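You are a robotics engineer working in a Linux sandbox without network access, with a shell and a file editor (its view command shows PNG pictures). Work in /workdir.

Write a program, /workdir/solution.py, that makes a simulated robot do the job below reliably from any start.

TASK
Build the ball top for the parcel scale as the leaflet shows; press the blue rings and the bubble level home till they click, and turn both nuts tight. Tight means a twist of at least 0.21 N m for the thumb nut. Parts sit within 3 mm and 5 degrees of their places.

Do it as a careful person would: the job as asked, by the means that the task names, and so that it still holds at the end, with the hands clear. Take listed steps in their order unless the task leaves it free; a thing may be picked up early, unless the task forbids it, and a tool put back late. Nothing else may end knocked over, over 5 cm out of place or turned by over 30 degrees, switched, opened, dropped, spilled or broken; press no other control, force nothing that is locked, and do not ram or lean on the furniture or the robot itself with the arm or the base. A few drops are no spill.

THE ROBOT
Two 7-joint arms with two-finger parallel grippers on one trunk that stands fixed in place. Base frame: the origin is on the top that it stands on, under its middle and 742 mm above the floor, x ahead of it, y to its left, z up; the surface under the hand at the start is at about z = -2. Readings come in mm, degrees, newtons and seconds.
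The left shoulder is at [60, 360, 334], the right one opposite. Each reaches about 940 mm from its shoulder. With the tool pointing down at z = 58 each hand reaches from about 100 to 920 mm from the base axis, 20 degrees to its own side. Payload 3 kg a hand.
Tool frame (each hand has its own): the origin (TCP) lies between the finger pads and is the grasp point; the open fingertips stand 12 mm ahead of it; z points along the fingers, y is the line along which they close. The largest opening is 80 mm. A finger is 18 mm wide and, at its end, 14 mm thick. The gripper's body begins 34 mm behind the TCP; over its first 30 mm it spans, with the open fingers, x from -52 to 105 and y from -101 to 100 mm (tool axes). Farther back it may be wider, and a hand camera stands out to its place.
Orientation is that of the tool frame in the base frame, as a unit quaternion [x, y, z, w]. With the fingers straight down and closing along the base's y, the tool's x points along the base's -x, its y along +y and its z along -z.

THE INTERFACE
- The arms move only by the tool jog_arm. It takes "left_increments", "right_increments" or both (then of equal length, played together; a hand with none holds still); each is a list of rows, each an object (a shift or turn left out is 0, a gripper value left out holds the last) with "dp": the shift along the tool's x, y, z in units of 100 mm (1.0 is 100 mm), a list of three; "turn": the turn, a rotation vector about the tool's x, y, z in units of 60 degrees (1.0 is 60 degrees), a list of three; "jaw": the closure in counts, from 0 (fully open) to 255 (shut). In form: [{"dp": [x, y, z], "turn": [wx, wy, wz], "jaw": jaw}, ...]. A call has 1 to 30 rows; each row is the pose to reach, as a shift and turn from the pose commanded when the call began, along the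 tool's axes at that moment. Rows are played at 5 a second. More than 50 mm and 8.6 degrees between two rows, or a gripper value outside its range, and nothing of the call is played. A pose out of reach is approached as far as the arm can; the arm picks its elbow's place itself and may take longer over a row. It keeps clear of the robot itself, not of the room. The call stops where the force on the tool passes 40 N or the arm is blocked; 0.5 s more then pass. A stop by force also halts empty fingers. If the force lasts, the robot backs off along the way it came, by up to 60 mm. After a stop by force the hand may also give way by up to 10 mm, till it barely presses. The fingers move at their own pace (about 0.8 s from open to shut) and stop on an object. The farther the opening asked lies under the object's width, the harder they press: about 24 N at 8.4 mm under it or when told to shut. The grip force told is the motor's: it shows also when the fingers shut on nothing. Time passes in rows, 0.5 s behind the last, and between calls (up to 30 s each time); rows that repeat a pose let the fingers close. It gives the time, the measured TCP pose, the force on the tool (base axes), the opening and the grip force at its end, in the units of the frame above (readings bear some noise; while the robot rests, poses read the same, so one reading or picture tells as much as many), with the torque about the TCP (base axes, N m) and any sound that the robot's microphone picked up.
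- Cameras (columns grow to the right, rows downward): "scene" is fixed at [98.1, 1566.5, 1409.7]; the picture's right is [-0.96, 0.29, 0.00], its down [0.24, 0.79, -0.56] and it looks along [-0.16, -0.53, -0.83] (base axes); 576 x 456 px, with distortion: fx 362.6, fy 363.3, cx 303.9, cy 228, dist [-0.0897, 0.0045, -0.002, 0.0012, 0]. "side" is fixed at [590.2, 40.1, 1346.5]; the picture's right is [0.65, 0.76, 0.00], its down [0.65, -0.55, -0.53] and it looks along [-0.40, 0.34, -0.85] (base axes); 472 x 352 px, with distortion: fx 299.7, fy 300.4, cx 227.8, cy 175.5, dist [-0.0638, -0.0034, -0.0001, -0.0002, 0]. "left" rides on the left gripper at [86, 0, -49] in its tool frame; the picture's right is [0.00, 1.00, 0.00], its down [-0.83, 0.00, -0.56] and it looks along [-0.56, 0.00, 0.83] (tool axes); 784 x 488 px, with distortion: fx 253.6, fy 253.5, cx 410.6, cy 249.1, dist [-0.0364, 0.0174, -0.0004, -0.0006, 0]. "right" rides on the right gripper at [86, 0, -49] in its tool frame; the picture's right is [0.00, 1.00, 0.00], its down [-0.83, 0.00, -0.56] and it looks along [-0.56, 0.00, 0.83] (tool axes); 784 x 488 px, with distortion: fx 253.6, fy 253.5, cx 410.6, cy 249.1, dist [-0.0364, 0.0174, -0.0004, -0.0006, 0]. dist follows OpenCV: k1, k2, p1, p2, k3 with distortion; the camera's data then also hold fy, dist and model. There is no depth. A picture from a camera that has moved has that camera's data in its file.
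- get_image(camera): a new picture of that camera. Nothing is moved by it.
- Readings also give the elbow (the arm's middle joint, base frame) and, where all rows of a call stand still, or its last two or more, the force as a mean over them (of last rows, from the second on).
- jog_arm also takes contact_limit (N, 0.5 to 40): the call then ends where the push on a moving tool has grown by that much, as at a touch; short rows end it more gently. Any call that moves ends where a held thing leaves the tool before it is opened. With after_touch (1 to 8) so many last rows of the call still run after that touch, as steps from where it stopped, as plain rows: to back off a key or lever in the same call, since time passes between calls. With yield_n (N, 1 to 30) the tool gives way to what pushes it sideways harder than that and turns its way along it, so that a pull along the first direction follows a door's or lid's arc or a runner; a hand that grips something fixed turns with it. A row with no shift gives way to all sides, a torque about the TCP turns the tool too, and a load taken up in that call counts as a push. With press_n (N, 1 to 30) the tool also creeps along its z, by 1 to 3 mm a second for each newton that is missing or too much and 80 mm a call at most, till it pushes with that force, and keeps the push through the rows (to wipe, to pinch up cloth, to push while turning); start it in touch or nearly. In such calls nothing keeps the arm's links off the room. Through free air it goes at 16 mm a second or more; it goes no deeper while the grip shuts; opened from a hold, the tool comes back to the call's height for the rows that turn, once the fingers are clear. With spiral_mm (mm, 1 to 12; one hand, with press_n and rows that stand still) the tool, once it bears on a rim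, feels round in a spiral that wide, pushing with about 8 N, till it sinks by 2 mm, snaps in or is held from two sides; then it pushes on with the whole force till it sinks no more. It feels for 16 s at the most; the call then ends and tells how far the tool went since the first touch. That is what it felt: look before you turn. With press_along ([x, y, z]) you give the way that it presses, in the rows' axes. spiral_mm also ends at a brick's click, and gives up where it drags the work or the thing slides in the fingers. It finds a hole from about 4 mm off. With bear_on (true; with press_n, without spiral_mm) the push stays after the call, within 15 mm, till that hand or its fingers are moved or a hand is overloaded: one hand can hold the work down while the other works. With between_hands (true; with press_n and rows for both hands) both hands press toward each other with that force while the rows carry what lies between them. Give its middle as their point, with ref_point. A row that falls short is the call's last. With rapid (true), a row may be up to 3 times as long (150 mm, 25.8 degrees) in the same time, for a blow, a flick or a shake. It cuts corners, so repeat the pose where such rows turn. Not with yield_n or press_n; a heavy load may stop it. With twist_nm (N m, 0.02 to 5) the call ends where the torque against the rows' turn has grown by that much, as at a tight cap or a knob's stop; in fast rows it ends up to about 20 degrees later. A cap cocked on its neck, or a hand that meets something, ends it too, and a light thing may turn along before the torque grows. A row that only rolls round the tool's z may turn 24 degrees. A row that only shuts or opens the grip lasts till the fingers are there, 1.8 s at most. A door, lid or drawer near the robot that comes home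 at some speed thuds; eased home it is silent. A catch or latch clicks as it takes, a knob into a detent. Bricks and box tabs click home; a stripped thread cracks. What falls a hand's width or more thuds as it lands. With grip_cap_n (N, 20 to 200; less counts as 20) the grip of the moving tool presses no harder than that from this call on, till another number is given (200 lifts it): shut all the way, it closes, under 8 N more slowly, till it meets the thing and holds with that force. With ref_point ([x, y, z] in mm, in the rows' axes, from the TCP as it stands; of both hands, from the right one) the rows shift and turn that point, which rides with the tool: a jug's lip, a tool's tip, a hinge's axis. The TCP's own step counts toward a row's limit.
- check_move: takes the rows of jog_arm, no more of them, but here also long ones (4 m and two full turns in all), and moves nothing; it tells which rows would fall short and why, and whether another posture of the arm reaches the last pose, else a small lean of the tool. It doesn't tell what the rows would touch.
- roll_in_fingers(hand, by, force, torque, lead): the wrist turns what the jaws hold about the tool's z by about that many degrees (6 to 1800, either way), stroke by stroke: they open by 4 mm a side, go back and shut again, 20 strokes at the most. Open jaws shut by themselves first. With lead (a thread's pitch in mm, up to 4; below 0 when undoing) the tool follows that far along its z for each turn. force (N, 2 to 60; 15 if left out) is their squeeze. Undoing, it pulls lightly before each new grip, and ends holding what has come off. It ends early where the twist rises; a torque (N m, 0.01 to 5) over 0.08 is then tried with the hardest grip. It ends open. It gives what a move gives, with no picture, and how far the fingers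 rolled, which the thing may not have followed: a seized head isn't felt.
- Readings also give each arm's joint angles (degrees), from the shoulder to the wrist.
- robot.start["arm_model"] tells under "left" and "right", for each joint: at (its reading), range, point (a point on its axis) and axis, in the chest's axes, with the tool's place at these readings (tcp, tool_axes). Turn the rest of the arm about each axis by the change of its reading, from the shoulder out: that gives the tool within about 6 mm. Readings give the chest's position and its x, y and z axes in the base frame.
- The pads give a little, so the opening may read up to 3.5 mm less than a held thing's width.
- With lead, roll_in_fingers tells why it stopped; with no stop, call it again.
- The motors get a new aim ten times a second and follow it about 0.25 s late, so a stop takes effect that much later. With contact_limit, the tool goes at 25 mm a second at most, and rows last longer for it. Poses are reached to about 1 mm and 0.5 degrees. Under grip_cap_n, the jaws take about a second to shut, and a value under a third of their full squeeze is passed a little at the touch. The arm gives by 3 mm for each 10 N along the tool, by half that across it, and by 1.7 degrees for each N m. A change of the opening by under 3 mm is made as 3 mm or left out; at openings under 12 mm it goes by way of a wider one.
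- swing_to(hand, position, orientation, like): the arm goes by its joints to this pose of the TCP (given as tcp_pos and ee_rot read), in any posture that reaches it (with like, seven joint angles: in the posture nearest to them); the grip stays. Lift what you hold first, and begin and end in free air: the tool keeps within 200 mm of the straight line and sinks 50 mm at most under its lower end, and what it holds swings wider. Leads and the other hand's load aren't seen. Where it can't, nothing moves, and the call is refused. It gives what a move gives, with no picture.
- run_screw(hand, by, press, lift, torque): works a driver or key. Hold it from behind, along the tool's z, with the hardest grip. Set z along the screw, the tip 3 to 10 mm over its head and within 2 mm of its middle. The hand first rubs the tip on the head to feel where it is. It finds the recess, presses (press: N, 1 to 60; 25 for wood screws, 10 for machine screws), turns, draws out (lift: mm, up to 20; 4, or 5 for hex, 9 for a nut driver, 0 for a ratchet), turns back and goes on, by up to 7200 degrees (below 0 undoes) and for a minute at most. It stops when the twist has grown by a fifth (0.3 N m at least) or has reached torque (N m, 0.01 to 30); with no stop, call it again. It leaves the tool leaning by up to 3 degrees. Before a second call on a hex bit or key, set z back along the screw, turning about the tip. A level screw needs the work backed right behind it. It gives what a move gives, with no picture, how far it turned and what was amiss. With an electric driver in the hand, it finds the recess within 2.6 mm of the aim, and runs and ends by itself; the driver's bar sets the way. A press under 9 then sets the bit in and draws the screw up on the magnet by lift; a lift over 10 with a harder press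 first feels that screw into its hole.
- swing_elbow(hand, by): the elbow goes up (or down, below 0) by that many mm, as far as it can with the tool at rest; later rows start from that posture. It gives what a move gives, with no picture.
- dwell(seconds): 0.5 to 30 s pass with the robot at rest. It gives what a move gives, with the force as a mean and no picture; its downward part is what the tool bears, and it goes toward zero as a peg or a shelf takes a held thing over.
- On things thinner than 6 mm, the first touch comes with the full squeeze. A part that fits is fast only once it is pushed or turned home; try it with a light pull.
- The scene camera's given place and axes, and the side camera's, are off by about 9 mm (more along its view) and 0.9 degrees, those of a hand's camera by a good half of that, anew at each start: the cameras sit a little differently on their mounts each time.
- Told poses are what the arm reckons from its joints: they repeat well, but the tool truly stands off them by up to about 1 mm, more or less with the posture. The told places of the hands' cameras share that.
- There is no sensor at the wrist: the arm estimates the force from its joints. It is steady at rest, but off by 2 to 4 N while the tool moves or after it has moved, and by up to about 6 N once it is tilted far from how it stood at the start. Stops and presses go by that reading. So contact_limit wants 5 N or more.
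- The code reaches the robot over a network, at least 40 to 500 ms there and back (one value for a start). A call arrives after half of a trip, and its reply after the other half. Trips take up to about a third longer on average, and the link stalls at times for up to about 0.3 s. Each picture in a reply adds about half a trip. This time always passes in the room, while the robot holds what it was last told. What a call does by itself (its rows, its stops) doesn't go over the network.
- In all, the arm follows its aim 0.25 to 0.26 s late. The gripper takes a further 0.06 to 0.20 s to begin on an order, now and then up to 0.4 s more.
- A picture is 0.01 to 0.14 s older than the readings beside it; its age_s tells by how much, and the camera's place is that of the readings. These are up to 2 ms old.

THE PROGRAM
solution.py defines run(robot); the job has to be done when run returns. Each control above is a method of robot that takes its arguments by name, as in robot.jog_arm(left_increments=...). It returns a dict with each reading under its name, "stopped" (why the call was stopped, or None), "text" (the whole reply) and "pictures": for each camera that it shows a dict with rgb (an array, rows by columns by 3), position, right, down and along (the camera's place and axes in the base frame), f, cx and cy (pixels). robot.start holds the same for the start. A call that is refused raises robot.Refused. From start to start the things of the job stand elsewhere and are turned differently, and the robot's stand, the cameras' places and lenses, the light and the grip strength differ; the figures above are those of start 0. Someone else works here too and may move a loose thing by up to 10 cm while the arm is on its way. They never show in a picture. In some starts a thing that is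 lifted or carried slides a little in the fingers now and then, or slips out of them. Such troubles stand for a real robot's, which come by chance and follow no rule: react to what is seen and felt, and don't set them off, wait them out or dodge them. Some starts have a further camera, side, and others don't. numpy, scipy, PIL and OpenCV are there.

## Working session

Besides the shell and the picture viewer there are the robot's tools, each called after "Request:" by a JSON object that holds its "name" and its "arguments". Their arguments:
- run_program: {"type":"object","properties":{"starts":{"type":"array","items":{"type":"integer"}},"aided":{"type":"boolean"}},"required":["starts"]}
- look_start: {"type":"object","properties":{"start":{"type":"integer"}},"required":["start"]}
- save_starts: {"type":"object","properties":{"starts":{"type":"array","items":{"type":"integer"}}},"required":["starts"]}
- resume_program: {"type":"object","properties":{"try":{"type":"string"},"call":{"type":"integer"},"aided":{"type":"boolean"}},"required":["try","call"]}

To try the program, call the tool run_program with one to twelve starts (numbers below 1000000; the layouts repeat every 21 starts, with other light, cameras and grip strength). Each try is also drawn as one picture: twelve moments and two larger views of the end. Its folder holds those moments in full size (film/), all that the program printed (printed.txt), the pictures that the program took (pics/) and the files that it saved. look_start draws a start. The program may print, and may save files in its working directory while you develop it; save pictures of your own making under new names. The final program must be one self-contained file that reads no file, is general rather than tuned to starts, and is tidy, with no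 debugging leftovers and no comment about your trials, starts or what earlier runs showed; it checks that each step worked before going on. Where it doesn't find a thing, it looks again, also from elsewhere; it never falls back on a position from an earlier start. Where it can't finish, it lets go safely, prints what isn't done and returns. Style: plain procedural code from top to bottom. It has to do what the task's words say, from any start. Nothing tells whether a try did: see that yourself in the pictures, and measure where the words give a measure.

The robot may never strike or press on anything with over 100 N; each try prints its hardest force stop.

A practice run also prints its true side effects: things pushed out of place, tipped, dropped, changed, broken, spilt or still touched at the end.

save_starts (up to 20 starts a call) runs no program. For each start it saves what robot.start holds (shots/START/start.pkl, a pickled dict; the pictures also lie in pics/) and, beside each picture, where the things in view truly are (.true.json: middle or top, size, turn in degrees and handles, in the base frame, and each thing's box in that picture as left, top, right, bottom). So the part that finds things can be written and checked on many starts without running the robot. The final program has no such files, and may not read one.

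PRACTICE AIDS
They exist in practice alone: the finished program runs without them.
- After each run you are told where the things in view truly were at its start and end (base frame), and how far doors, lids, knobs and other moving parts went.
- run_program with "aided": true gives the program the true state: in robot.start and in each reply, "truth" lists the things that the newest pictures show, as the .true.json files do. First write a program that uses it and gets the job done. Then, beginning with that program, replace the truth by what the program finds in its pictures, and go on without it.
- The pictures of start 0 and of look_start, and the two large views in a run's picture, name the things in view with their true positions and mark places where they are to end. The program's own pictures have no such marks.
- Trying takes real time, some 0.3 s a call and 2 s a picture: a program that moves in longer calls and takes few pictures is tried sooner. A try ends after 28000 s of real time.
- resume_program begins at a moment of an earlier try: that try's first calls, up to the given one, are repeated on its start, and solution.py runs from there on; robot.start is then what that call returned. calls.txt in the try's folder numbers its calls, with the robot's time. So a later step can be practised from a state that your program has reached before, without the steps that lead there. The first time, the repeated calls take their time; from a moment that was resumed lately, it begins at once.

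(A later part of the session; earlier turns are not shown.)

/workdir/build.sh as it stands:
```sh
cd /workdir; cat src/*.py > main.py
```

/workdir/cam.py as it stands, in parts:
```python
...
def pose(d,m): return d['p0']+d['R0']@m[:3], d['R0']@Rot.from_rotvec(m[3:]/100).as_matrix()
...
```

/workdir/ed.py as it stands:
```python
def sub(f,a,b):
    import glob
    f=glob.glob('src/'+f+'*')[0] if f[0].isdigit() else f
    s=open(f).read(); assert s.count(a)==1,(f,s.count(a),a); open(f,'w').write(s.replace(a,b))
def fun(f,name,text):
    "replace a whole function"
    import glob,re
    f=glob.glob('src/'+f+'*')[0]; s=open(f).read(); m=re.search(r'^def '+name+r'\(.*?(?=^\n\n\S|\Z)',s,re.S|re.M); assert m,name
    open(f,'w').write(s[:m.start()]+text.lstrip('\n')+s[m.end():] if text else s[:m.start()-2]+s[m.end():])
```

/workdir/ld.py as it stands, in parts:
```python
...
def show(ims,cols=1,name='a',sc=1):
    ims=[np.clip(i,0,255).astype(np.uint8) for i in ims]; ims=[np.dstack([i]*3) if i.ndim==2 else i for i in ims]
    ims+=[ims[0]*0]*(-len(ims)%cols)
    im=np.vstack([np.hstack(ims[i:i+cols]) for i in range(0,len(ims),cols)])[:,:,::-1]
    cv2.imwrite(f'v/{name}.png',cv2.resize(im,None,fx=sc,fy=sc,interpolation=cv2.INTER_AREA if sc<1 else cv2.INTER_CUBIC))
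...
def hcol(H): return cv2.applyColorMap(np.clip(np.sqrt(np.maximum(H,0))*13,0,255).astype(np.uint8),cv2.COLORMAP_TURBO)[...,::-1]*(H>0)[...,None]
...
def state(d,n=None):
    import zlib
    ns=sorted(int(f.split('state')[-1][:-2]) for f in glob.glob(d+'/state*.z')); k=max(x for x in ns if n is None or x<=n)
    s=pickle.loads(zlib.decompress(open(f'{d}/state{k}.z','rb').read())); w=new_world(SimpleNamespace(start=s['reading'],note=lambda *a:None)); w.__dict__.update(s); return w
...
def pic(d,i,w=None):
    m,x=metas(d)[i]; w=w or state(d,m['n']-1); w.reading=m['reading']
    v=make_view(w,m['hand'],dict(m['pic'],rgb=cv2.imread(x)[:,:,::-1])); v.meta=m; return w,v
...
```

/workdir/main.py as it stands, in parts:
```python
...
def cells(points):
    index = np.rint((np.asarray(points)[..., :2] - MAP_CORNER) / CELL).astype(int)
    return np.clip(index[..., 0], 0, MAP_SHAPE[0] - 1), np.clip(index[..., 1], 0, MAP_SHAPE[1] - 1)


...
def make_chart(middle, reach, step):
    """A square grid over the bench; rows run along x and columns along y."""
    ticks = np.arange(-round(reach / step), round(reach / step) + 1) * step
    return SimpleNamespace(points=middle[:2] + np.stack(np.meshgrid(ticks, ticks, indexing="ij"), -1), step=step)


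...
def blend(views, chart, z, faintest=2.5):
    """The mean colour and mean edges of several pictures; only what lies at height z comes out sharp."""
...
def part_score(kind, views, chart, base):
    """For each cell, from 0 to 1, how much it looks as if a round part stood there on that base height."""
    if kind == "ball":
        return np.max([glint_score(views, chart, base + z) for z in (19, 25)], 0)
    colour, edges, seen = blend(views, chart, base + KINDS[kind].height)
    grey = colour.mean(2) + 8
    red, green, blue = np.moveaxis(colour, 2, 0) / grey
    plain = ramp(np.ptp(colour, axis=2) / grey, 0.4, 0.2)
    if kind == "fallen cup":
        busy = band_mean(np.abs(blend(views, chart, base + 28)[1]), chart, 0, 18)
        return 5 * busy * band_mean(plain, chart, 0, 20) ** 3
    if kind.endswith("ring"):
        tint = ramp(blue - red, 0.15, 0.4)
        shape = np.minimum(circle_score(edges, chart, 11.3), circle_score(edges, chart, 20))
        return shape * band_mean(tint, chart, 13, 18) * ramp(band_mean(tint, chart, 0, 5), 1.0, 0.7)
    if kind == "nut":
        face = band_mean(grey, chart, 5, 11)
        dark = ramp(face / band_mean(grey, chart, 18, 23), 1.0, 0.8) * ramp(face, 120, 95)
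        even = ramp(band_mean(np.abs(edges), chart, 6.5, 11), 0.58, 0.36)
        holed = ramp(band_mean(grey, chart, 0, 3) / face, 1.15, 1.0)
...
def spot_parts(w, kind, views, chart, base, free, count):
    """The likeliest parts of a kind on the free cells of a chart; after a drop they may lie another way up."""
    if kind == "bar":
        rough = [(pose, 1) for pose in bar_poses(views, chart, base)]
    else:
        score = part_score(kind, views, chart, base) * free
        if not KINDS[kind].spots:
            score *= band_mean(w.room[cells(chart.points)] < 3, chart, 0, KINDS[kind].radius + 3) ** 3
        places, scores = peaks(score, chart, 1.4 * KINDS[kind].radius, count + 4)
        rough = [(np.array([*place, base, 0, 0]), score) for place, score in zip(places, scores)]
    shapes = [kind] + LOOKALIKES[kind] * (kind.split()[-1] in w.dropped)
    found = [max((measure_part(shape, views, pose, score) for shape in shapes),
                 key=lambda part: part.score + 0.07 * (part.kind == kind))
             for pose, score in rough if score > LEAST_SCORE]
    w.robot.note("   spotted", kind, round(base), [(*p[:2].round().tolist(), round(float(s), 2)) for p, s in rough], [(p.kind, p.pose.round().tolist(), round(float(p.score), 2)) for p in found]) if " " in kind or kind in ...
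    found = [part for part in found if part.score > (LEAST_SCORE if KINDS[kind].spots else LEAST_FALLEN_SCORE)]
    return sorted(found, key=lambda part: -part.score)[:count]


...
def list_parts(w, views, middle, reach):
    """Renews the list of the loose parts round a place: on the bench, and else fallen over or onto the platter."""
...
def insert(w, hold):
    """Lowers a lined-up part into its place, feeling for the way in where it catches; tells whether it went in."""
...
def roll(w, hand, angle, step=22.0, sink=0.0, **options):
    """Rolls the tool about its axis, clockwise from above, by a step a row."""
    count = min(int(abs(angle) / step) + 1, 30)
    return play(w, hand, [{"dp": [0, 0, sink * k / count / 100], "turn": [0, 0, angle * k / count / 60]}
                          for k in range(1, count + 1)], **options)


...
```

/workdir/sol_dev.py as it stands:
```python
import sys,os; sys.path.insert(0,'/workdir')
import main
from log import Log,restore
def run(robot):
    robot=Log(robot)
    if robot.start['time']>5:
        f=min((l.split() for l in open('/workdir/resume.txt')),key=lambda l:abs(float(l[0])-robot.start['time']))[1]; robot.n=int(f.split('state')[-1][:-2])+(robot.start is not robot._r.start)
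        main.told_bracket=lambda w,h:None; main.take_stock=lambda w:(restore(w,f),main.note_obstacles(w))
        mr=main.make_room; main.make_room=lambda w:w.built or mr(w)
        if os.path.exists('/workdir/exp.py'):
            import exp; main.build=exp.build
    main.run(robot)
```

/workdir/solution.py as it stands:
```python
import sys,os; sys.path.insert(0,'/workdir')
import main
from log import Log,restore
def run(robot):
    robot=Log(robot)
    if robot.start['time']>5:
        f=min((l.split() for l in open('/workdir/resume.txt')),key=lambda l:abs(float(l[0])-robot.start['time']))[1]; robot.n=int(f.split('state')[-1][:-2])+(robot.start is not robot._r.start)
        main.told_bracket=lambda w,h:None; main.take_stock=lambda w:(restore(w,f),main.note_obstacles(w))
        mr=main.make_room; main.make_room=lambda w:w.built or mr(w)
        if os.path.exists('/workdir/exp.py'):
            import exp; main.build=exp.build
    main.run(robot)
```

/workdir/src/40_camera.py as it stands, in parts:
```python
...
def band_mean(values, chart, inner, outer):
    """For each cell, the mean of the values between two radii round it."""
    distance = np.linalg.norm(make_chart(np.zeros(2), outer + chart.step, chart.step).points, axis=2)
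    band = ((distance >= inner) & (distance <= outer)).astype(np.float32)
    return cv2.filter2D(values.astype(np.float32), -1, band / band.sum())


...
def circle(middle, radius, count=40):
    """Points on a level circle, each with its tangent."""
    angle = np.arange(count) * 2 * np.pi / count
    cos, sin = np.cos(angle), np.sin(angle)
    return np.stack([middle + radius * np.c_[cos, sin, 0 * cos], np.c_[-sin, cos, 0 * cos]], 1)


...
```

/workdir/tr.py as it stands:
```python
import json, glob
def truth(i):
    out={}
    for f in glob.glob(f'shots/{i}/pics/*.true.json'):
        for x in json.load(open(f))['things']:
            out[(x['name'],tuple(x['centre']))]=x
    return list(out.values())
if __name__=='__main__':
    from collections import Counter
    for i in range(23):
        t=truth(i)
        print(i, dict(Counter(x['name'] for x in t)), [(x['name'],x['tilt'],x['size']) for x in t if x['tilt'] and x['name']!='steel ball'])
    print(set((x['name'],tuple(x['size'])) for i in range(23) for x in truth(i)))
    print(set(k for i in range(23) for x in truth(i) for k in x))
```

```bash
cd /workdir && grep -n -E "pic|looked|FAILED|STEP|left the" runs/040_start33/log.txt | sed -n 25,75p | cut -c1-200; ls runs/040_start33 | head -30
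```

```text
61:61 pic 24 left
63:63 pic 25 left
65:65 pic 26 left
74:74 pic 27 left
76:76 pic 28 left
81:STEP cup (-80, 20) [199.9 717.7  -3.2] left 0.5 True 50.0 pitch 0 [  0   0  38   0 320] 0 [np.int64(5), np.int64(5)] [ 0.  0. 80.]
87:82 pic 29 left
95:89 pic 30 left
99:91 pic 31 left
112:99 pic 32 left
116:STEP cup (80, 20) [470.5 835.9  -3.3] left 0.2 True 50.0 pitch 0 [ 0  0 38  0 70] 0 [np.int64(5), np.int64(5)] [ 0.  0. 80.]
119:102 pic 33 left
127:FAILED
130:111 pic 34 left
132:113 pic 35 left
134:115 pic 36 left
136:117 pic 37 left
138:119 pic 38 left
141:   looked about 5 [] [('ball', 581.0, 571.0, -3.0, 0.68)]
142:STEP cup (80, 20) [400.2 893.9  -2.9] left 0.1 True 50.0 pitch 0 [  0   0  38   0 130] 0 [np.int64(5), np.int64(5)] [ 0.  0. 80.]
145:122 pic 39 left
151:127 216s/284 jog_a l [400.  896.7 110.6] F [-1  0 -1] Mz -0.01 op 0.0 q [-56  32  -2 108   1  40  72]  stopped in row 6 (left hand): the held thing left the tool; cp is now the measured one
153:FAILED
156:131 pic 40 left
158:133 pic 41 left
160:135 pic 42 left
162:137 pic 43 left
164:139 pic 44 left
168:   looked about 5 ['cup'] [('ball', 581.0, 571.0, -3.0, 0.68)]
171:142 pic 45 left
173:144 pic 46 left
175:146 pic 47 left
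177:148 pic 48 left
179:150 pic 49 left
182:   looked about 5 [] []
184:STEP cup (80, 20) [291.6 929.1  -2.9] left 0.2 True 50.0 pitch 0 [  0   0  38   0 140] 0 [np.int64(5), np.int64(5)] [ 0.  0. 80.]
187:153 pic 50 left
195:160 pic 51 left
199:162 pic 52 left
210:168 pic 53 left
214:STEP cup (0, -8) [535.  811.2  -2.8] left 0.3 True 50.0 pitch 0 [  0   0  38   0 250] 0 [np.int64(5), np.int64(5)] [ 0.  0. 80.]
217:171 pic 54 left
225:178 pic 55 left
229:180 pic 56 left
240:186 pic 57 left
244:STEP cup (-80, -52) [509.9 985.5  -2.7] left 0.8 True 50.0 pitch 0 [  0   0  38   0 260] 0 [np.int64(5), np.int64(4)] [ 0.  0. 80.]
249:191 pic 58 left
263:204 pic 59 left
267:206 pic 60 left
279:213 pic 61 left
283:STEP Fcup (80, -52) [354.6 863.5  -2.6] left 19.9 False 50.0 pitch -24 [  0   0  20  -2 180] 0 [np.int64(4), np.int64(4)] [ 0.  0. 80.]
calls.txt
film
film.png
log.txt
meta.pkl
pics
printed.txt
solution.py
state168.z
state186.z
state213.z
state245.z
state263.z
state288.z
state306.z
state324.z
state348.z
state369.z
state390.z
state412.z
state435.z
state459.z
state488.z
state508.z
state568.z
state76.z
state99.z
```

```bash
cd /workdir && sh build.sh && cat > t79.py <<'E'
from ld import *
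d='runs/040_start33'
for rng,mid in ((range(40,45),[400,896,0]),(range(45,50),None)):
    w=state(d,168); w.robot.note=print; w.dropped={'cup'}
    print([ (p.kind,p.pose.round()) for p in w.parts if 'cup' in p.kind])
    w.parts=[p for p in w.parts if p.kind!='fallen cup']
    vs=[pic(d,i,w)[1] for i in rng]
    list_parts(w,vs,np.array(mid) if mid else w.platter,260)
    print('==',[(q.kind,q.pose.round().tolist(),round(float(q.score),2)) for q in w.parts if 'cup' in q.kind])
E
python t79.py
```

```text
[('cup', array([510., 986.,  -3.,  -0.,   0.])), ('cup', array([535., 811.,  -3.,   0.,   0.])), ('fallen cup', array([355., 863.,  -3., 215.,   0.]))]
   spotted cup -3 [(534.0, 812.0, 0.93), (290.0, 930.0, 0.89), (510.0, 985.0, 0.78), (538.0, 697.0, 0.46), (529.0, 647.0, 0.4), (234.0, 826.0, 0.36), (596.0, 648.0, 0.28)] [('cup', [535.0, 812.0, -3.0, -0.0, -0.0], 0.98), ('cup', [291.0, 929.0, -3.0, -0.0, -0.0], 0.97), ('cup', [510.0, 986.0, -3.0, -0.0, 0.0], 0.87)]
== [('cup', [535.0, 812.0, -3.0, -0.0, -0.0], 0.98), ('cup', [291.0, 929.0, -3.0, -0.0, -0.0], 0.97), ('cup', [510.0, 986.0, -3.0, -0.0, 0.0], 0.87)]
[('cup', array([510., 986.,  -3.,  -0.,   0.])), ('cup', array([535., 811.,  -3.,   0.,   0.])), ('fallen cup', array([355., 863.,  -3., 215.,   0.]))]
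   spotted cup -3 [(534.0, 811.0, 0.85), (289.0, 931.0, 0.85), (493.0, 474.0, 0.44), (521.0, 574.0, 0.39), (240.0, 590.0, 0.37), (510.0, 523.0, 0.37)] [('cup', [535.0, 811.0, -3.0, 0.0, 0.0], 0.9), ('cup', [290.0, 931.0, -3.0, 0.0, -0.0], 0.89)]
== [('cup', [510.0, 986.0, -3.0, -0.0, 0.0], 0.86), ('cup', [535.0, 811.0, -3.0, 0.0, 0.0], 0.9), ('cup', [290.0, 931.0, -3.0, 0.0, -0.0], 0.89)]
```

```bash
cd /workdir && sed -i 's/w=state(d,168); /w=state(d,168); w.built=w.built[:1]; /' t79.py && python t79.py | cut -c1-420
```

```text
[('cup', array([510., 986.,  -3.,  -0.,   0.])), ('cup', array([535., 811.,  -3.,   0.,   0.])), ('fallen cup', array([355., 863.,  -3., 215.,   0.]))]
   spotted cup -3 [(534.0, 812.0, 0.93), (290.0, 930.0, 0.89), (510.0, 985.0, 0.78), (538.0, 697.0, 0.46), (529.0, 647.0, 0.4), (234.0, 826.0, 0.36), (596.0, 648.0, 0.28), (647.0, 685.0, 0.27)] [('cup', [535.0, 812.0, -3.0, -0.0, -0.0], 0.98), ('cup', [291.0, 929.0, -3.0, -0.0, -0.0], 0.97), ('cup', [510.0, 986.0, -3.0, -0.0, 0.0], 0.87)]
   spotted fallen cup -3 [(627.0, 787.0, 2.91), (600.0, 651.0, 2.89), (617.0, 732.0, 2.89), (633.0, 818.0, 2.81), (622.0, 760.0, 2.8)] [('fallen cup', [619.0, 799.0, -3.0, 135.0, -0.0], 0.46), ('fallen cup', [601.0, 643.0, -3.0, 109.0, 0.0], 0.67), ('fallen cup', [616.0, 751.0, -2.0, 120.0, -0.0], 0.46), ('fallen cup', [624.0, 816.0, -2.0, 215.0, -0.0], 0.36), ('fallen cup', [619.0, 774.0, -2.0, 121.0, 0.0], 0.51)]
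   spotted cup 27 [(331.0, 707.0, 0.16), (494.0, 769.0, 0.15), (365.0, 787.0, 0.15), (339.0, 645.0, 0.14), (404.0, 691.0, 0.13)] []
   spotted fallen cup 27 [(474.0, 637.0, 2.93), (481.0, 665.0, 2.71), (493.0, 703.0, 2.33), (442.0, 790.0, 1.83), (428.0, 761.0, 1.72)] [('fallen cup', [495.0, 637.0, 28.0, 82.0, -0.0], 0.58), ('fallen cup', [498.0, 653.0, 27.0, 84.0, 0.0], 0.62), ('fallen cup', [511.0, 722.0, 27.0, 85.0, -0.0], 0.46), ('fallen cup', [427.0, 789.0, 28.0, 82.0, 0.0], 0.31), ('fallen cup', [439.0, 752.0, 27.0, 122.0, 0.0], 0.7)]
== [('cup', [535.0, 812.0, -3.0, -0.0, -0.0], 0.98), ('cup', [291.0, 929.0, -3.0, -0.0, -0.0], 0.97), ('cup', [510.0, 986.0, -3.0, -0.0, 0.0], 0.87)]
[('cup', array([510., 986.,  -3.,  -0.,   0.])), ('cup', array([535., 811.,  -3.,   0.,   0.])), ('fallen cup', array([355., 863.,  -3., 215.,   0.]))]
   spotted cup -3 [(534.0, 811.0, 0.85), (289.0, 931.0, 0.85), (493.0, 474.0, 0.44), (521.0, 574.0, 0.39), (240.0, 590.0, 0.37), (510.0, 523.0, 0.37), (349.0, 854.0, 0.36)] [('cup', [535.0, 811.0, -3.0, 0.0, 0.0], 0.9), ('cup', [290.0, 931.0, -3.0, 0.0, -0.0], 0.89)]
   spotted fallen cup -3 [(352.0, 861.0, 2.84), (571.0, 481.0, 2.63), (576.0, 508.0, 2.52), (625.0, 767.0, 2.46), (302.0, 906.0, 2.45)] [('fallen cup', [354.0, 863.0, -3.0, 216.0, 0.0], 1.5), ('fallen cup', [550.0, 495.0, -2.0, 120.0, -0.0], 0.48), ('fallen cup', [556.0, 524.0, -2.0, 122.0, -0.0], 0.47), ('fallen cup', [620.0, 775.0, -2.0, 236.0, -0.0], 0.5), ('fallen cup', [294.0, 918.0, -2.0, 300.0, 0.0], 0.62)]
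== [('cup', [510.0, 986.0, -3.0, -0.0, 0.0], 0.86), ('cup', [535.0, 811.0, -3.0, 0.0, 0.0], 0.9), ('cup', [290.0, 931.0, -3.0, 0.0, -0.0], 0.89), ('fallen cup', [354.0, 863.0, -3.0, 216.0, 0.0], 1.5)]
```

```bash
cd /workdir && sed 's/count + 4)/count + 24)/' main.py > /tmp/main.py && cp main.py /tmp/main_orig.py && cp /tmp/main.py main.py && time python t79.py | grep "fallen cup -3" | cut -c1-2420; cp /tmp/main_orig.py main.py; cat > t80.py <<'E'
from ld import *
d='runs/040_start33'
w=state(d,168)
vs=[pic(d,i,w)[1] for i in range(40,45)]
ch=make_chart(np.array([400,896]),285,1.25)
c,e,s=blend(vs,ch,w.bench+28)
sc=part_score('fallen cup',vs,ch,w.bench)
show([c*1.3,sc*80,s*60,hcol(w.room)[cells(ch.points)]],2)
E
python t80.py
```

```text
   spotted fallen cup -3 [(627.0, 787.0, 2.91), (600.0, 651.0, 2.89), (617.0, 732.0, 2.89), (633.0, 818.0, 2.81), (622.0, 760.0, 2.8), (610.0, 695.0, 2.74), (505.0, 651.0, 2.55), (516.0, 696.0, 2.31), (510.0, 801.0, 2.22), (273.0, 1155.0, 2.22), (448.0, 1110.0, 2.21), (246.0, 1155.0, 2.21), (514.0, 828.0, 2.19), (613.0, 967.0, 2.17), (361.0, 870.0, 2.1), (657.0, 958.0, 2.08), (584.0, 974.0, 2.05), (538.0, 983.0, 1.97), (443.0, 805.0, 1.94), (485.0, 998.0, 1.88), (415.0, 811.0, 1.84), (509.0, 958.0, 1.84), (473.0, 800.0, 1.81), (388.0, 815.0, 1.76), (315.0, 919.0, 1.74)] [('fallen cup', [619.0, 799.0, -3.0, 135.0, -0.0], 0.46), ('fallen cup', [601.0, 643.0, -3.0, 109.0, 0.0], 0.67), ('fallen cup', [616.0, 751.0, -2.0, 120.0, -0.0], 0.46), ('fallen cup', [624.0, 816.0, -2.0, 215.0, -0.0], 0.36), ('fallen cup', [619.0, 774.0, -2.0, 121.0, 0.0], 0.51), ('fallen cup', [596.0, 705.0, -2.0, 120.0, -0.0], 0.51), ('fallen cup', [498.0, 659.0, -3.0, 107.0, 0.0], 0.56), ('fallen cup', [536.0, 705.0, -2.0, 73.0, 0.0], 0.52), ('fallen cup', [524.0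, 817.0, -3.0, 157.0, 0.0], 0.52), ('fallen cup', [281.0, 1146.0, -3.0, 327.0, -0.0], 0.58), ('fallen cup', [464.0, 1090.0, -3.0, 241.0, -0.0], 0.54), ('fallen cup', [265.0, 1149.0, -3.0, 323.0, -0.0], 0.43), ('fallen cup', [525.0, 820.0, -3.0, 146.0, 0.0], 0.51), ('fallen cup', [594.0, 967.0, -3.0, 194.0, 0.0], 0.48), ('fallen cup', [354.0, 863.0, -3.0, 215.0, 0.0], 1.25), ('fallen cup', [639.0, 952.0, -3.0, 195.0, 0.0], 0.54), ('fallen cup', [579.0, 968.0, -3.0, 195.0, 0.0], 0.61), ('fallen cup', [517.0, 991.0, -3.0, 194.0, 0.0], 0.95), ('fallen cup', [425.0, 821.0, -3.0, 144.0, -0.0], 0.24), ('fallen cup', [499.0, 982.0, -3.0, 194.0, 0.0], 0.52), ('fallen cup', [420.0, 816.0, -3.0, 240.0, 0.0], 0.23), ('fallen cup', [490.0, 940.0, -3.0, 215.0, -0.0], 0.55), ('fallen cup', [487.0, 800.0, -3.0, 257.0, -0.0], 0.25), ('fallen cup', [389.0, 824.0, -3.0, 240.0, 0.0], 0.24), ('fallen cup', [300.0, 926.0, -3.0, 335.0, 0.0], 0.48)]
   spotted fallen cup -3 [(352.0, 861.0, 2.84), (571.0, 481.0, 2.63), (576.0, 508.0, 2.52), (625.0, 767.0, 2.46), (302.0, 906.0, 2.45), (630.0, 794.0, 2.44), (580.0, 533.0, 2.39), (615.0, 715.0, 2.33), (235.0, 803.0, 2.32), (608.0, 679.0, 2.17), (593.0, 597.0, 2.14), (595.0, 620.0, 2.12), (513.0, 796.0, 2.11), (278.0, 906.0, 2.06), (589.0, 560.0, 1.97), (178.0, 419.0, 1.89), (597.0, 649.0, 1.86), (469.0, 487.0, 1.78), (478.0, 916.0, 1.77), (668.0, 934.0, 1.75), (566.0, 450.0, 1.74), (378.0, 857.0, 1.73), (505.0, 647.0, 1.69), (247.0, 601.0, 1.63), (612.0, 934.0, 1.58)] [('fallen cup', [354.0, 863.0, -3.0, 216.0, 0.0], 1.5), ('fallen cup', [550.0, 495.0, -2.0, 120.0, -0.0], 0.48), ('fallen cup', [556.0, 524.0, -2.0, 122.0, -0.0], 0.47), ('fallen cup', [620.0, 775.0, -2.0, 236.0, -0.0], 0.5), ('fallen cup', [294.0, 918.0, -2.0, 300.0, 0.0], 0.62), ('fallen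 cup', [620.0, 797.0, -2.0, 226.0, -0.0], 0.55), ('fallen cup', [563.0, 549.0, -2.0, 111.0, 0.0], 0.46), ('fallen cup', [601.0, 715.0, -2.0, 224.0, -0.0], 0.41), ('fallen cup', [231.0, 813.0, -3.0, 271.0, 0.0], 0.64), ('fallen cup', [590.0, 679.0, -3.0, 226.0, -0.0], 0.43), ('fallen cup', [577.0, 577.0, -3.0, 216.0, 0.0], 0.69), ('fallen cup', [607.0, 638.0, -3.0, 228.0, -0.0], 0.75), ('fallen cup', [534.0, 816.0, -3.0, 242.0, 0.0], 0.85), ('fallen cup', [294.0, 918.0, -3.0, 299.0, 0.0], 0.77), ('fallen cup', [577.0, 574.0, -3.0, 132.0, -0.0], 0.73), ('fallen cup', [198.0, 433.0, -3.0, 49.0, 0.0], 0.26), ('fallen cup', [607.0, 637.0, -3.0, 228.0, -0.0], 0.76), ('fallen cup', [465.0, 490.0, -3.0, 108.0, -0.0], 0.38), ('fallen cup', [482.0, 922.0, -3.0, 273.0, 0.0], 0.57), ('fallen cup', [664.0, 927.0, -3.0, 290.0, -0.0], 0.33), ('fallen cup', [583.0, 448.0, -3.0, 232.0, -0.0], 0.46), ('fallen cup', [367.0, 863.0, -3.0, 326.0, 0.0], 0.81), ('fallen cup', [502.0, 652.0, -3.0, 229.0, 0.0], 0.25), ('fallen cup', [235.0, 592.0, -2.0, 13.0, 0.0], 0.5), ('fallen cup', [592.0, 932.0, -3.0, 227.0, 0.0], 0.71)]
real	5m23.723s
user	4m53.698s
sys	0m37.371s
```

View /workdir/v/a.png

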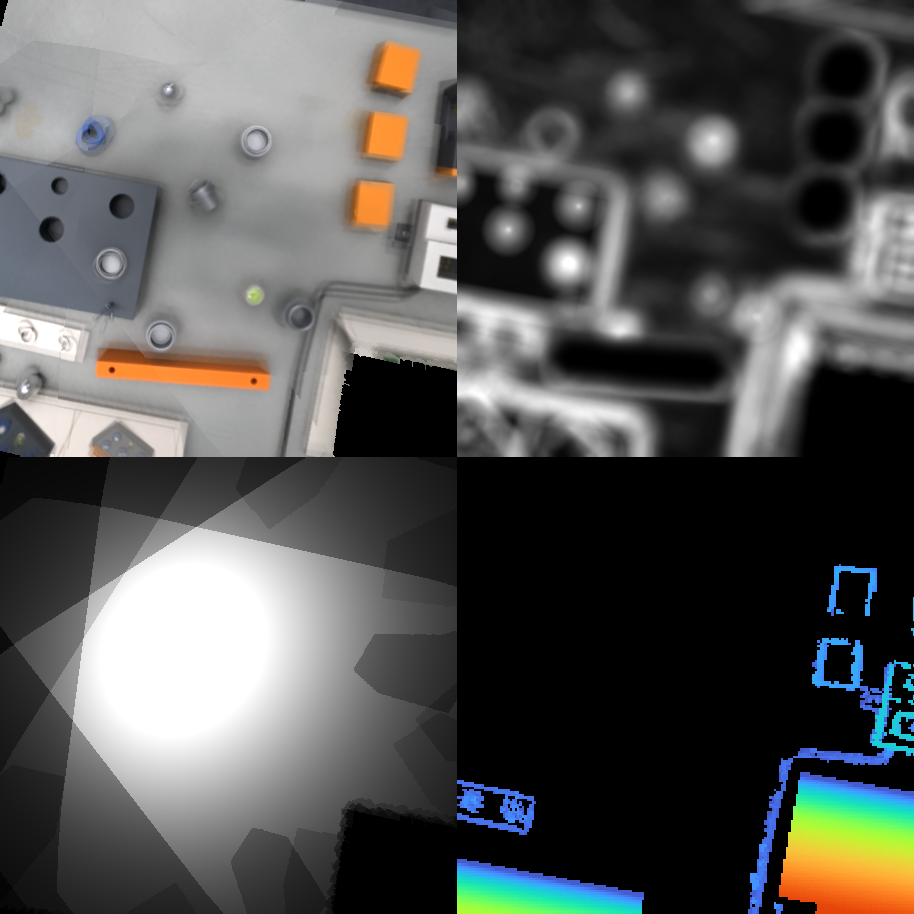

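```bash
cd /workdir && cat > /tmp/e.py <<'E'
import sys; sys.path.insert(0,'/workdir')
from ed import *
sub('60','''        return 5 * busy * band_mean(plain, chart, 0, 20) ** 3
''','''        steps = np.rint(circle((0, 0, 0), 40 / chart.step, 24)[:12, 0, :2]).astype(int)
        ridge = np.max([np.minimum(np.roll(busy, step, (0, 1)), np.roll(busy, -step, (0, 1))) for step in steps], 0)
        return 7 * (busy - 0.8 * ridge) * band_mean(plain, chart, 0, 20) ** 3
''')
E
python /tmp/e.py && sh build.sh && time python t79.py | grep -E "fallen cup -3|==" | cut -c1-420; grep -n "def circle" -A8 src/40_camera.py | head -14; grep -n -E "left the|looked" runs/029_start15/log.txt | cut -c1-170
```

```text
   spotted fallen cup -3 [(659.0, 958.0, 2.43), (361.0, 870.0, 2.24), (633.0, 814.0, 2.09), (506.0, 645.0, 1.97), (512.0, 696.0, 1.89)] [('fallen cup', [677.0, 951.0, -3.0, 195.0, -0.0], 0.57), ('fallen cup', [354.0, 863.0, -3.0, 215.0, 0.0], 1.25), ('fallen cup', [623.0, 816.0, -2.0, 214.0, -0.0], 0.47), ('fallen cup', [527.0, 641.0, -3.0, 72.0, 0.0], 0.64), ('fallen cup', [510.0, 702.0, -3.0, 108.0, -0.0], 0.39)]
== [('cup', [535.0, 812.0, -3.0, -0.0, -0.0], 0.98), ('cup', [291.0, 929.0, -3.0, -0.0, -0.0], 0.97), ('cup', [510.0, 986.0, -3.0, -0.0, 0.0], 0.87), ('fallen cup', [354.0, 863.0, -3.0, 215.0, 0.0], 1.25)]
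   spotted fallen cup -3 [(364.0, 867.0, 3.21), (237.0, 804.0, 2.8), (291.0, 904.0, 2.68), (567.0, 471.0, 2.51), (356.0, 840.0, 2.41)] [('fallen cup', [354.0, 863.0, -3.0, 216.0, 0.0], 1.5), ('fallen cup', [231.0, 814.0, -3.0, 271.0, 0.0], 0.65), ('fallen cup', [295.0, 918.0, -2.0, 301.0, 0.0], 0.79), ('fallen cup', [547.0, 488.0, -2.0, 125.0, -0.0], 0.46), ('fallen cup', [354.0, 861.0, -2.0, 218.0, 0.0], 1.43)]
== [('cup', [510.0, 986.0, -3.0, -0.0, 0.0], 0.86), ('cup', [535.0, 811.0, -3.0, 0.0, 0.0], 0.9), ('cup', [290.0, 931.0, -3.0, 0.0, -0.0], 0.89), ('fallen cup', [354.0, 863.0, -3.0, 216.0, 0.0], 1.5)]
139:def circle_score(edges, chart, radius):
140-    """For each cell, how much of a circle round it runs along edges, up to 1."""
141-    offsets = make_chart(np.zeros(2), radius + 2 * chart.step, chart.step).points @ [1, 1j]
142-    band = np.exp(-((np.abs(offsets) - radius) / (0.8 * chart.step)) ** 2)
143-    kernel = band / band.sum() * np.exp(2j * np.angle(offsets))
144-    return cv2.filter2D(edges.real.copy(), -1, kernel.real) + cv2.filter2D(edges.imag.copy(), -1, kernel.imag)
145-
146-
147-def band_mean(values, chart, inner, outer):
--
166:def circle(middle, radius, count=40):
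167-    """Points on a level circle, each with its tangent."""
168-    angle = np.arange(count) * 2 * np.pi / count
169-    cos, sin = np.cos(angle), np.sin(angle)
90:   looked about 5 [('bar', 728.0, 573.0, 0.86), ('level', 497.0, 657.0, 1.0), ('cup', 654.0, 563.0, 0.94), ('cup', 635.0, 605.0, 0.87), ('cup', 451.0, 817.0, 0.85), ('
130:110 191s/280 jog_a l [633.7 604.1 103.3] F [ 0 -1  0] Mz -0.15 op 0.0 q [-21  31  -2 111   1  38  26]  stopped in row 6 (left hand): the held thing left the tool; cp 
144:   looked about 5 [('bar', 728.0, 573.0, 0.76), ('level', 497.0, 657.0, 1.0), ('cup', 580.0, 688.0, 0.86), ('cup', 632.0, 404.0, 0.46), ('ball', 690.0, 638.0, 0.98)]
260:   looked about 5 [('bar', 728.0, 573.0, 0.76), ('cup', 557.0, 248.0, 0.47), ('ball', 663.0, 359.0, 0.99), ('ball', 437.0, 229.0, 0.93)]
285:   looked about 5 [('ring', 374.0, 248.0, 0.9), ('ring', 611.0, 48.0, 0.85), ('nut', 465.0, 154.0, 0.81), ('cup', 630.0, 381.0, 0.48), ('ball', 437.0, 228.0, 0.99), (
310:   looked about 5 [('bar', 728.0, 573.0, 0.76), ('cup', 533.0, 205.0, 0.5), ('ball', 663.0, 360.0, 0.99), ('ball', 437.0, 228.0, 0.93)]
329:   looked about 5 [('ring', 374.0, 248.0, 0.9), ('ring', 611.0, 48.0, 0.86), ('nut', 465.0, 154.0, 0.83), ('cup', 603.0, 332.0, 0.46), ('ball', 437.0, 228.0, 0.99), (
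354:   looked about 5 [('nut', 465.0, 154.0, 0.79), ('cup', 530.0, 197.0, 0.51), ('ball', 663.0, 360.0, 0.98), ('ball', 437.0, 228.0, 0.98)]
373:   looked about 5 [('ring', 374.0, 248.0, 0.9), ('ring', 611.0, 48.0, 0.85), ('nut', 465.0, 154.0, 0.82), ('cup', 602.0, 332.0, 0.45), ('ball', 437.0, 228.0, 0.99), (
398:   looked about 5 [('nut', 465.0, 154.0, 0.8), ('cup', 531.0, 197.0, 0.51), ('ball', 664.0, 360.0, 0.99), ('ball', 437.0, 228.0, 0.98)]
417:   looked about 5 [('ring', 374.0, 248.0, 0.9), ('ring', 611.0, 47.0, 0.86), ('nut', 465.0, 154.0, 0.82), ('cup', 577.0, 286.0, 0.46), ('ball', 437.0, 228.0, 0.99), (
real	0m59.582s
user	0m54.787s
sys	0m6.634s
```

```bash
cd /workdir && sed -n 130,144p runs/029_start15/log.txt | grep pic; cat > t81.py <<'E'
from ld import *
d='runs/029_start15'
L=open(d+'/log.txt').read().split('\n')
ids=[int(x.split()[2]) for x in L[130:144] if ' pic ' in x]
w=state(d,110); w.robot.note=print; w.dropped={'cup'}; w.misses=[]
w.parts=[p for p in w.parts if p.kind!='cup' or np.linalg.norm(p.pose[:2]-[634,604])>10]
vs=[pic(d,i,w)[1] for i in ids]
list_parts(w,vs,np.array([634,604,0]),260)
print('==',[(q.kind,q.pose.round().tolist(),round(float(q.score),2)) for q in w.parts if 'cup' in q.kind])
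E
python t81.py | cut -c1-450
```

```text
113 pic 41 left
115 pic 42 left
117 pic 43 left
119 pic 44 left
121 pic 45 left
   spotted cup -7 [(580.0, 686.0, 0.85), (412.0, 697.0, 0.79), (631.0, 402.0, 0.47), (608.0, 360.0, 0.42), (709.0, 382.0, 0.32), (467.0, 792.0, 0.28), (721.0, 414.0, 0.28)] [('cup', [580.0, 685.0, -7.0, -0.0, -0.0], 0.9), ('cup', [413.0, 698.0, -7.0, 0.0, 0.0], 0.94)]
   spotted fallen cup -7 [(662.0, 588.0, 3.02), (471.0, 798.0, 2.78), (419.0, 672.0, 2.22), (443.0, 790.0, 2.01), (608.0, 686.0, 1.99)] [('fallen cup', [672.0, 586.0, -7.0, 335.0, 0.0], 1.08), ('fallen cup', [458.0, 807.0, -7.0, 299.0, 0.0], 0.51), ('fallen cup', [423.0, 691.0, -7.0, 337.0, 0.0], 0.67), ('fallen cup', [458.0, 807.0, -7.0, 299.0, 0.0], 0.68), ('fallen cup', [599.0, 688.0, -7.0, 23.0, 0.0], 0.48)]
== [('cup', [451.0, 817.0, -7.0, 0.0, 0.0], 0.85), ('cup', [413.0, 698.0, -7.0, 0.0, 0.0], 0.94), ('cup', [580.0, 685.0, -7.0, -0.0, -0.0], 0.9), ('fallen cup', [672.0, 586.0, -7.0, 335.0, 0.0], 1.08)]
```

```bash
cd /workdir; cp -r src src_bak7; cmp solution.py sol_dev.py; ls exp.py 2>&1
```

```text
ls: cannot access 'exp.py': No such file or directory
```

Request:
{"name": "run_program", "arguments": {"starts": [147,133,134,135,136,137]}}

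```text
start 147: the program ran to its end; ended at 887 s after 572 calls; force stops 1, the hardest at 54 N; side effects: none; picture: runs/049_start147/film.png
truly, at the start (base frame, mm): ball top platter middle [451.0, 678.0, 29.0], turned -103.0 degrees; ball cup middle [415.0, 907.0, 11.0], turned -142.0 degrees; steel ball middle [434.0, 838.0, 8.0], turned -14.0 degrees; ball cup middle [289.0, 841.0, 11.0], turned -156.0 degrees; steel ball middle [626.0, 408.0, 8.0], turned 139.0 degrees; ball cup middle [530.0, 951.0, 11.0], turned -111.0 degrees; steel ball middle [474.0, 515.0, 8.0], turned -142.0 degrees; ball cup middle [345.0, 1039.0, 11.0], turned -134.0 degrees; steel ball middle [392.0, 437.0, 8.0], turned 6.0 degrees; ball cup middle [526.0, 877.0, 11.0], turned -74.0 degrees; steel ball middle [453.0, 440.0, 8.0], turned -24.0 degrees; stop bar middle [653.0, 849.0, 8.0], turned -101.0 degrees; retaining ring middle [232.0, 493.0, 1.0], turned 133.0 degrees; retaining ring middle [290.0, 737.0, 1.0], turned -138.0 degrees; retaining ring middle [583.0, 333.0, 1.0], turned 125.0 degrees; retaining ring middle [331.0, 488.0, 1.0], turned 67.0 degrees
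truly, at the end (base frame, mm): ball top platter middle [451.0, 678.0, 29.0], turned -104.0 degrees; ball cup middle [382.0, 613.0, 21.0], turned -19.0 degrees; steel ball middle [419.0, 768.0, 34.0], turned -175.0 degrees; ball cup middle [444.0, 680.0, 21.0], turned 162.0 degrees; steel ball middle [381.0, 613.0, 34.0], turned 0.0 degrees; ball cup middle [419.0, 768.0, 21.0], turned 77.0 degrees; steel ball middle [489.0, 751.0, 34.0], turned -28.0 degrees; ball cup middle [489.0, 751.0, 21.0], turned -39.0 degrees; steel ball middle [444.0, 680.0, 34.0], turned 3.0 degrees; ball cup middle [452.0, 596.0, 21.0], turned 175.0 degrees; steel ball middle [453.0, 596.0, 34.0], turned -43.0 degrees; stop bar middle [520.0, 662.0, 38.0], turned -103.0 degrees; retaining ring middle [382.0, 613.0, 34.0], turned -128.0 degrees; retaining ring middle [489.0, 751.0, 34.0], turned 19.0 degrees; retaining ring middle [419.0, 768.0, 34.0], turned -31.0 degrees; retaining ring middle [444.0, 680.0, 34.0], turned 11.0 degrees
The ball top is built.

start 133: the program ran to its end; ended at 455 s after 211 calls; force stops 0; side effects: none; picture: runs/049_start133/film.png
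truly, at the start (base frame, mm): ball top platter middle [316.0, 138.0, 30.0], turned -84.0 degrees; ball cup middle [302.0, 379.0, 13.0], turned -149.0 degrees; steel ball middle [400.0, -76.0, 9.0], turned -34.0 degrees; ball cup middle [165.0, 219.0, 13.0], turned 13.0 degrees; steel ball middle [160.0, 60.0, 9.0], turned -69.0 degrees; ball cup middle [185.0, 404.0, 13.0], turned -67.0 degrees; steel ball middle [440.0, -146.0, 9.0], turned 17.0 degrees; ball cup middle [370.0, 427.0, 13.0], turned -60.0 degrees; steel ball middle [285.0, -99.0, 9.0], turned 110.0 degrees; ball cup middle [501.0, 405.0, 13.0], turned -4.0 degrees; steel ball middle [575.0, -170.0, 9.0], turned 62.0 degrees; stop bar middle [448.0, 320.0, 10.0], turned -85.0 degrees; retaining ring middle [139.0, 118.0, 2.0], turned -66.0 degrees; retaining ring middle [343.0, -127.0, 2.0], turned -100.0 degrees; retaining ring middle [117.0, -11.0, 2.0], turned 131.0 degrees; retaining ring middle [162.0, -163.0, 2.0], turned 155.0 degrees
truly, at the end (base frame, mm): ball top platter middle [317.0, 138.0, 30.0], turned -84.0 degrees; ball cup middle [309.0, 138.0, 23.0], turned -93.0 degrees; steel ball middle [400.0, -76.0, 9.0], turned -34.0 degrees; ball cup middle [257.0, 213.0, 23.0], turned 9.0 degrees; steel ball middle [160.0, 60.0, 9.0], turned -69.0 degrees; ball cup middle [314.0, -13.0, 14.0], turned -147.0 degrees; steel ball middle [440.0, -146.0, 9.0], turned 17.0 degrees; ball cup middle [329.0, 220.0, 23.0], turned -68.0 degrees; steel ball middle [285.0, -99.0, 9.0], turned 110.0 degrees; ball cup middle [344.0, 60.0, 23.0], turned -117.0 degrees; steel ball middle [575.0, -170.0, 9.0], turned 62.0 degrees; stop bar middle [448.0, 320.0, 10.0], turned -85.0 degrees; retaining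 ring middle [139.0, 118.0, 2.0], turned -66.0 degrees; retaining ring middle [343.0, -127.0, 2.0], turned -100.0 degrees; retaining ring middle [117.0, -11.0, 2.0], turned 131.0 degrees; retaining ring middle [162.0, -163.0, 2.0], turned 155.0 degrees
Not finished: no cup is in sight and in reach. Not fitted: 1 x cup, 5 x ball, 5 x ring, 1 x level, 1 x bar, 2 x nut

start 134: the program ran to its end; ended at 1268 s after 602 calls; force stops 0; side effects: none; picture: runs/049_start134/film.png
truly, at the start (base frame, mm): ball top platter middle [284.0, 96.0, 26.0], turned 168.0 degrees; ball cup middle [285.0, 441.0, 8.0], turned -3.0 degrees; steel ball middle [530.0, -89.0, 5.0], turned -101.0 degrees; ball cup middle [229.0, 293.0, 8.0], turned -24.0 degrees; steel ball middle [449.0, 249.0, 5.0], turned 44.0 degrees; ball cup middle [332.0, 279.0, 8.0], turned -102.0 degrees; steel ball middle [477.0, 27.0, 11.0], turned 86.0 degrees; ball cup middle [241.0, 370.0, 8.0], turned -130.0 degrees; steel ball middle [637.0, -153.0, 5.0], turned -168.0 degrees; ball cup middle [369.0, 385.0, 8.0], turned -18.0 degrees; steel ball middle [287.0, -84.0, 5.0], turned -126.0 degrees; stop bar middle [527.0, 290.0, 5.0], turned -103.0 degrees; retaining ring middle [398.0, -186.0, -2.0], turned -180.0 degrees; retaining ring middle [234.0, -172.0, -2.0], turned -121.0 degrees; retaining ring middle [68.0, -120.0, -2.0], turned 28.0 degrees; retaining ring middle [163.0, -44.0, -2.0], turned 173.0 degrees
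truly, at the end (base frame, mm): ball top platter middle [284.0, 96.0, 26.0], turned 167.0 degrees; ball cup middle [286.0, 104.0, 18.0], turned -176.0 degrees; steel ball middle [202.0, 94.0, 31.0], turned 106.0 degrees; ball cup middle [374.0, 129.0, 18.0], turned -171.0 degrees; steel ball middle [217.0, 165.0, 31.0], turned 167.0 degrees; ball cup middle [202.0, 95.0, 18.0], turned -34.0 degrees; steel ball middle [358.0, 59.0, 31.0], turned 63.0 degrees; ball cup middle [217.0, 165.0, 18.0], turned 170.0 degrees; steel ball middle [286.0, 104.0, 31.0], turned 139.0 degrees; ball cup middle [358.0, 59.0, 18.0], turned 11.0 degrees; steel ball middle [374.0, 129.0, 31.0], turned -34.0 degrees; stop bar middle [269.0, 28.0, 35.0], turned 167.0 degrees; retaining ring middle [286.0, 104.0, 31.0], turned -82.0 degrees; retaining ring middle [374.0, 129.0, 31.0], turned 53.0 degrees; retaining ring middle [217.0, 165.0, 31.0], turned 72.0 degrees; retaining ring middle [358.0, 59.0, 31.0], turned -160.0 degrees
The ball top is built.

start 135: the program ran to its end; ended at 1167 s after 665 calls; force stops 0; side effects: none; picture: runs/049_start135/film.png
truly, at the start (base frame, mm): ball top platter middle [512.0, 485.0, 26.0], turned -129.0 degrees; ball cup middle [694.0, 667.0, 9.0], turned 164.0 degrees; steel ball middle [636.0, 483.0, 5.0], turned 161.0 degrees; ball cup middle [628.0, 706.0, 9.0], turned -37.0 degrees; steel ball middle [352.0, 510.0, 5.0], turned 22.0 degrees; ball cup middle [877.0, 579.0, 9.0], turned -99.0 degrees; steel ball middle [335.0, 402.0, 5.0], turned 84.0 degrees; ball cup middle [621.0, 617.0, 9.0], turned 126.0 degrees; steel ball middle [576.0, 310.0, 11.0], turned 58.0 degrees; ball cup middle [393.0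, 666.0, 9.0], turned -130.0 degrees; steel ball middle [451.0, 320.0, 5.0], turned -48.0 degrees; stop bar middle [749.0, 581.0, 6.0], turned -122.0 degrees; retaining ring middle [389.0, 567.0, -2.0], turned 102.0 degrees; retaining ring middle [203.0, 480.0, -2.0], turned 104.0 degrees; retaining ring middle [476.0, 157.0, -2.0], turned -74.0 degrees; retaining ring middle [370.0, 356.0, -2.0], turned 62.0 degrees
truly, at the end (base frame, mm): ball top platter middle [512.0, 485.0, 26.0], turned -129.0 degrees; ball cup middle [507.0, 490.0, 19.0], turned 104.0 degrees; steel ball middle [422.0, 455.0, 31.0], turned 50.0 degrees; ball cup middle [578.0, 535.0, 19.0], turned 36.0 degrees; steel ball middle [478.0, 410.0, 31.0], turned -63.0 degrees; ball cup middle [422.0, 455.0, 19.0], turned -30.0 degrees; steel ball middle [578.0, 535.0, 31.0], turned 148.0 degrees; ball cup middle [522.0, 579.0, 19.0], turned -44.0 degrees; steel ball middle [506.0, 490.0, 31.0], turned 103.0 degrees; ball cup middle [478.0, 410.0, 19.0], turned 110.0 degrees; steel ball middle [522.0, 579.0, 31.0], turned -43.0 degrees; stop bar middle [567.0, 441.0, 36.0], turned -129.0 degrees; retaining ring middle [578.0, 535.0, 32.0], turned -107.0 degrees; retaining ring middle [422.0, 455.0, 32.0], turned 116.0 degrees; retaining ring middle [478.0, 410.0, 32.0], turned 143.0 degrees; retaining ring middle [507.0, 490.0, 32.0], turned 62.0 degrees
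Not finished: no nut is in sight and in reach. Not fitted: 1 x nut

start 136: the program ran to its end; ended at 1173 s after 632 calls; force stops 0; side effects: none; picture: runs/049_start136/film.png
truly, at the start (base frame, mm): ball top platter middle [331.0, 309.0, 31.0], turned -96.0 degrees; ball cup middle [453.0, 523.0, 13.0], turned 178.0 degrees; steel ball middle [535.0, 314.0, 10.0], turned 74.0 degrees; ball cup middle [200.0, 292.0, 13.0], turned 1.0 degrees; steel ball middle [376.0, 517.0, 10.0], turned -71.0 degrees; ball cup middle [188.0, 426.0, 13.0], turned 135.0 degrees; steel ball middle [470.0, 111.0, 16.0], turned -83.0 degrees; ball cup middle [196.0, 512.0, 13.0], turned -65.0 degrees; steel ball middle [522.0, 32.0, 10.0], turned -7.0 degrees; ball cup middle [305.0, 510.0, 13.0], turned 159.0 degrees; steel ball middle [337.0, 136.0, 10.0], turned -45.0 degrees; stop bar middle [512.0, 496.0, 10.0], turned -88.0 degrees; retaining ring middle [109.0, 224.0, 3.0], turned -38.0 degrees; retaining ring middle [457.0, -16.0, 3.0], turned 78.0 degrees; retaining ring middle [382.0, -14.0, 3.0], turned 168.0 degrees; retaining ring middle [195.0, 132.0, 3.0], turned 61.0 degrees
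truly, at the end (base frame, mm): ball top platter middle [331.0, 309.0, 31.0], turned -96.0 degrees; ball cup middle [359.0, 387.0, 23.0], turned -132.0 degrees; steel ball middle [270.0, 234.0, 36.0], turned -69.0 degrees; ball cup middle [287.0, 395.0, 23.0], turned 31.0 degrees; steel ball middle [341.0, 227.0, 36.0], turned -125.0 degrees; ball cup middle [270.0, 235.0, 23.0], turned 138.0 degrees; steel ball middle [359.0, 387.0, 36.0], turned -52.0 degrees; ball cup middle [323.0, 311.0, 23.0], turned -51.0 degrees; steel ball middle [287.0, 395.0, 36.0], turned 93.0 degrees; ball cup middle [342.0, 228.0, 23.0], turned 2.0 degrees; steel ball middle [323.0, 311.0, 36.0], turned 8.0 degrees; stop bar middle [401.0, 303.0, 40.0], turned -96.0 degrees; retaining ring middle [270.0, 235.0, 36.0], turned -82.0 degrees; retaining ring middle [323.0, 311.0, 36.0], turned 105.0 degrees; retaining ring middle [342.0, 228.0, 36.0], turned 141.0 degrees; retaining ring middle [287.0, 395.0, 36.0], turned 155.0 degrees
The ball top is built.

start 137: the program ran to its end; ended at 879 s after 552 calls; force stops 0; side effects: none; picture: runs/049_start137/film.png
truly, at the start (base frame, mm): ball top platter middle [591.0, 661.0, 30.0], turned -119.0 degrees; ball cup middle [486.0, 764.0, 13.0], turned -139.0 degrees; steel ball middle [642.0, 1006.0, 9.0], turned 41.0 degrees; ball cup middle [670.0, 890.0, 13.0], turned -26.0 degrees; steel ball middle [438.0, 716.0, 9.0], turned -137.0 degrees; ball cup middle [418.0, 815.0, 13.0], turned 161.0 degrees; steel ball middle [694.0, 273.0, 9.0], turned -40.0 degrees; ball cup middle [750.0, 853.0, 13.0], turned -72.0 degrees; steel ball middle [364.0, 755.0, 9.0], turned 88.0 degrees; ball cup middle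 [503.0, 898.0, 13.0], turned 51.0 degrees; steel ball middle [701.0, 652.0, 9.0], turned 112.0 degrees; stop bar middle [815.0, 765.0, 10.0], turned -121.0 degrees; retaining ring middle [418.0, 657.0, 2.0], turned -48.0 degrees; retaining ring middle [457.0, 527.0, 2.0], turned -134.0 degrees; retaining ring middle [376.0, 490.0, 2.0], turned -115.0 degrees; retaining ring middle [537.0, 349.0, 2.0], turned 68.0 degrees
truly, at the end (base frame, mm): ball top platter middle [591.0, 661.0, 30.0], turned -119.0 degrees; ball cup middle [584.0, 756.0, 23.0], turned 2.0 degrees; steel ball middle [506.0, 617.0, 35.0], turned -157.0 degrees; ball cup middle [570.0, 582.0, 23.0], turned -136.0 degrees; steel ball middle [570.0, 582.0, 35.0], turned 95.0 degrees; ball cup middle [647.0, 721.0, 23.0], turned 173.0 degrees; ball cup middle [507.0, 617.0, 23.0], turned 101.0 degrees; ball cup middle [584.0, 666.0, 23.0], turned 5.0 degrees; stop bar middle [651.0, 627.0, 40.0], turned -119.0 degrees; retaining ring middle [507.0, 617.0, 36.0], turned 100.0 degrees; retaining ring middle [584.0, 666.0, 36.0], turned -73.0 degrees; retaining ring middle [647.0, 721.0, 36.0], turned 68.0 degrees; retaining ring middle [584.0, 756.0, 36.0], turned 67.0 degrees; retaining ring middle [570.0, 582.0, 36.0], turned -65.0 degrees; thumb nut middle [696.0, 706.0, 61.0], turned -155.0 degrees; thumb nut middle [608.0, 549.0, 61.0], turned 152.0 degrees
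The ball top is built.
```

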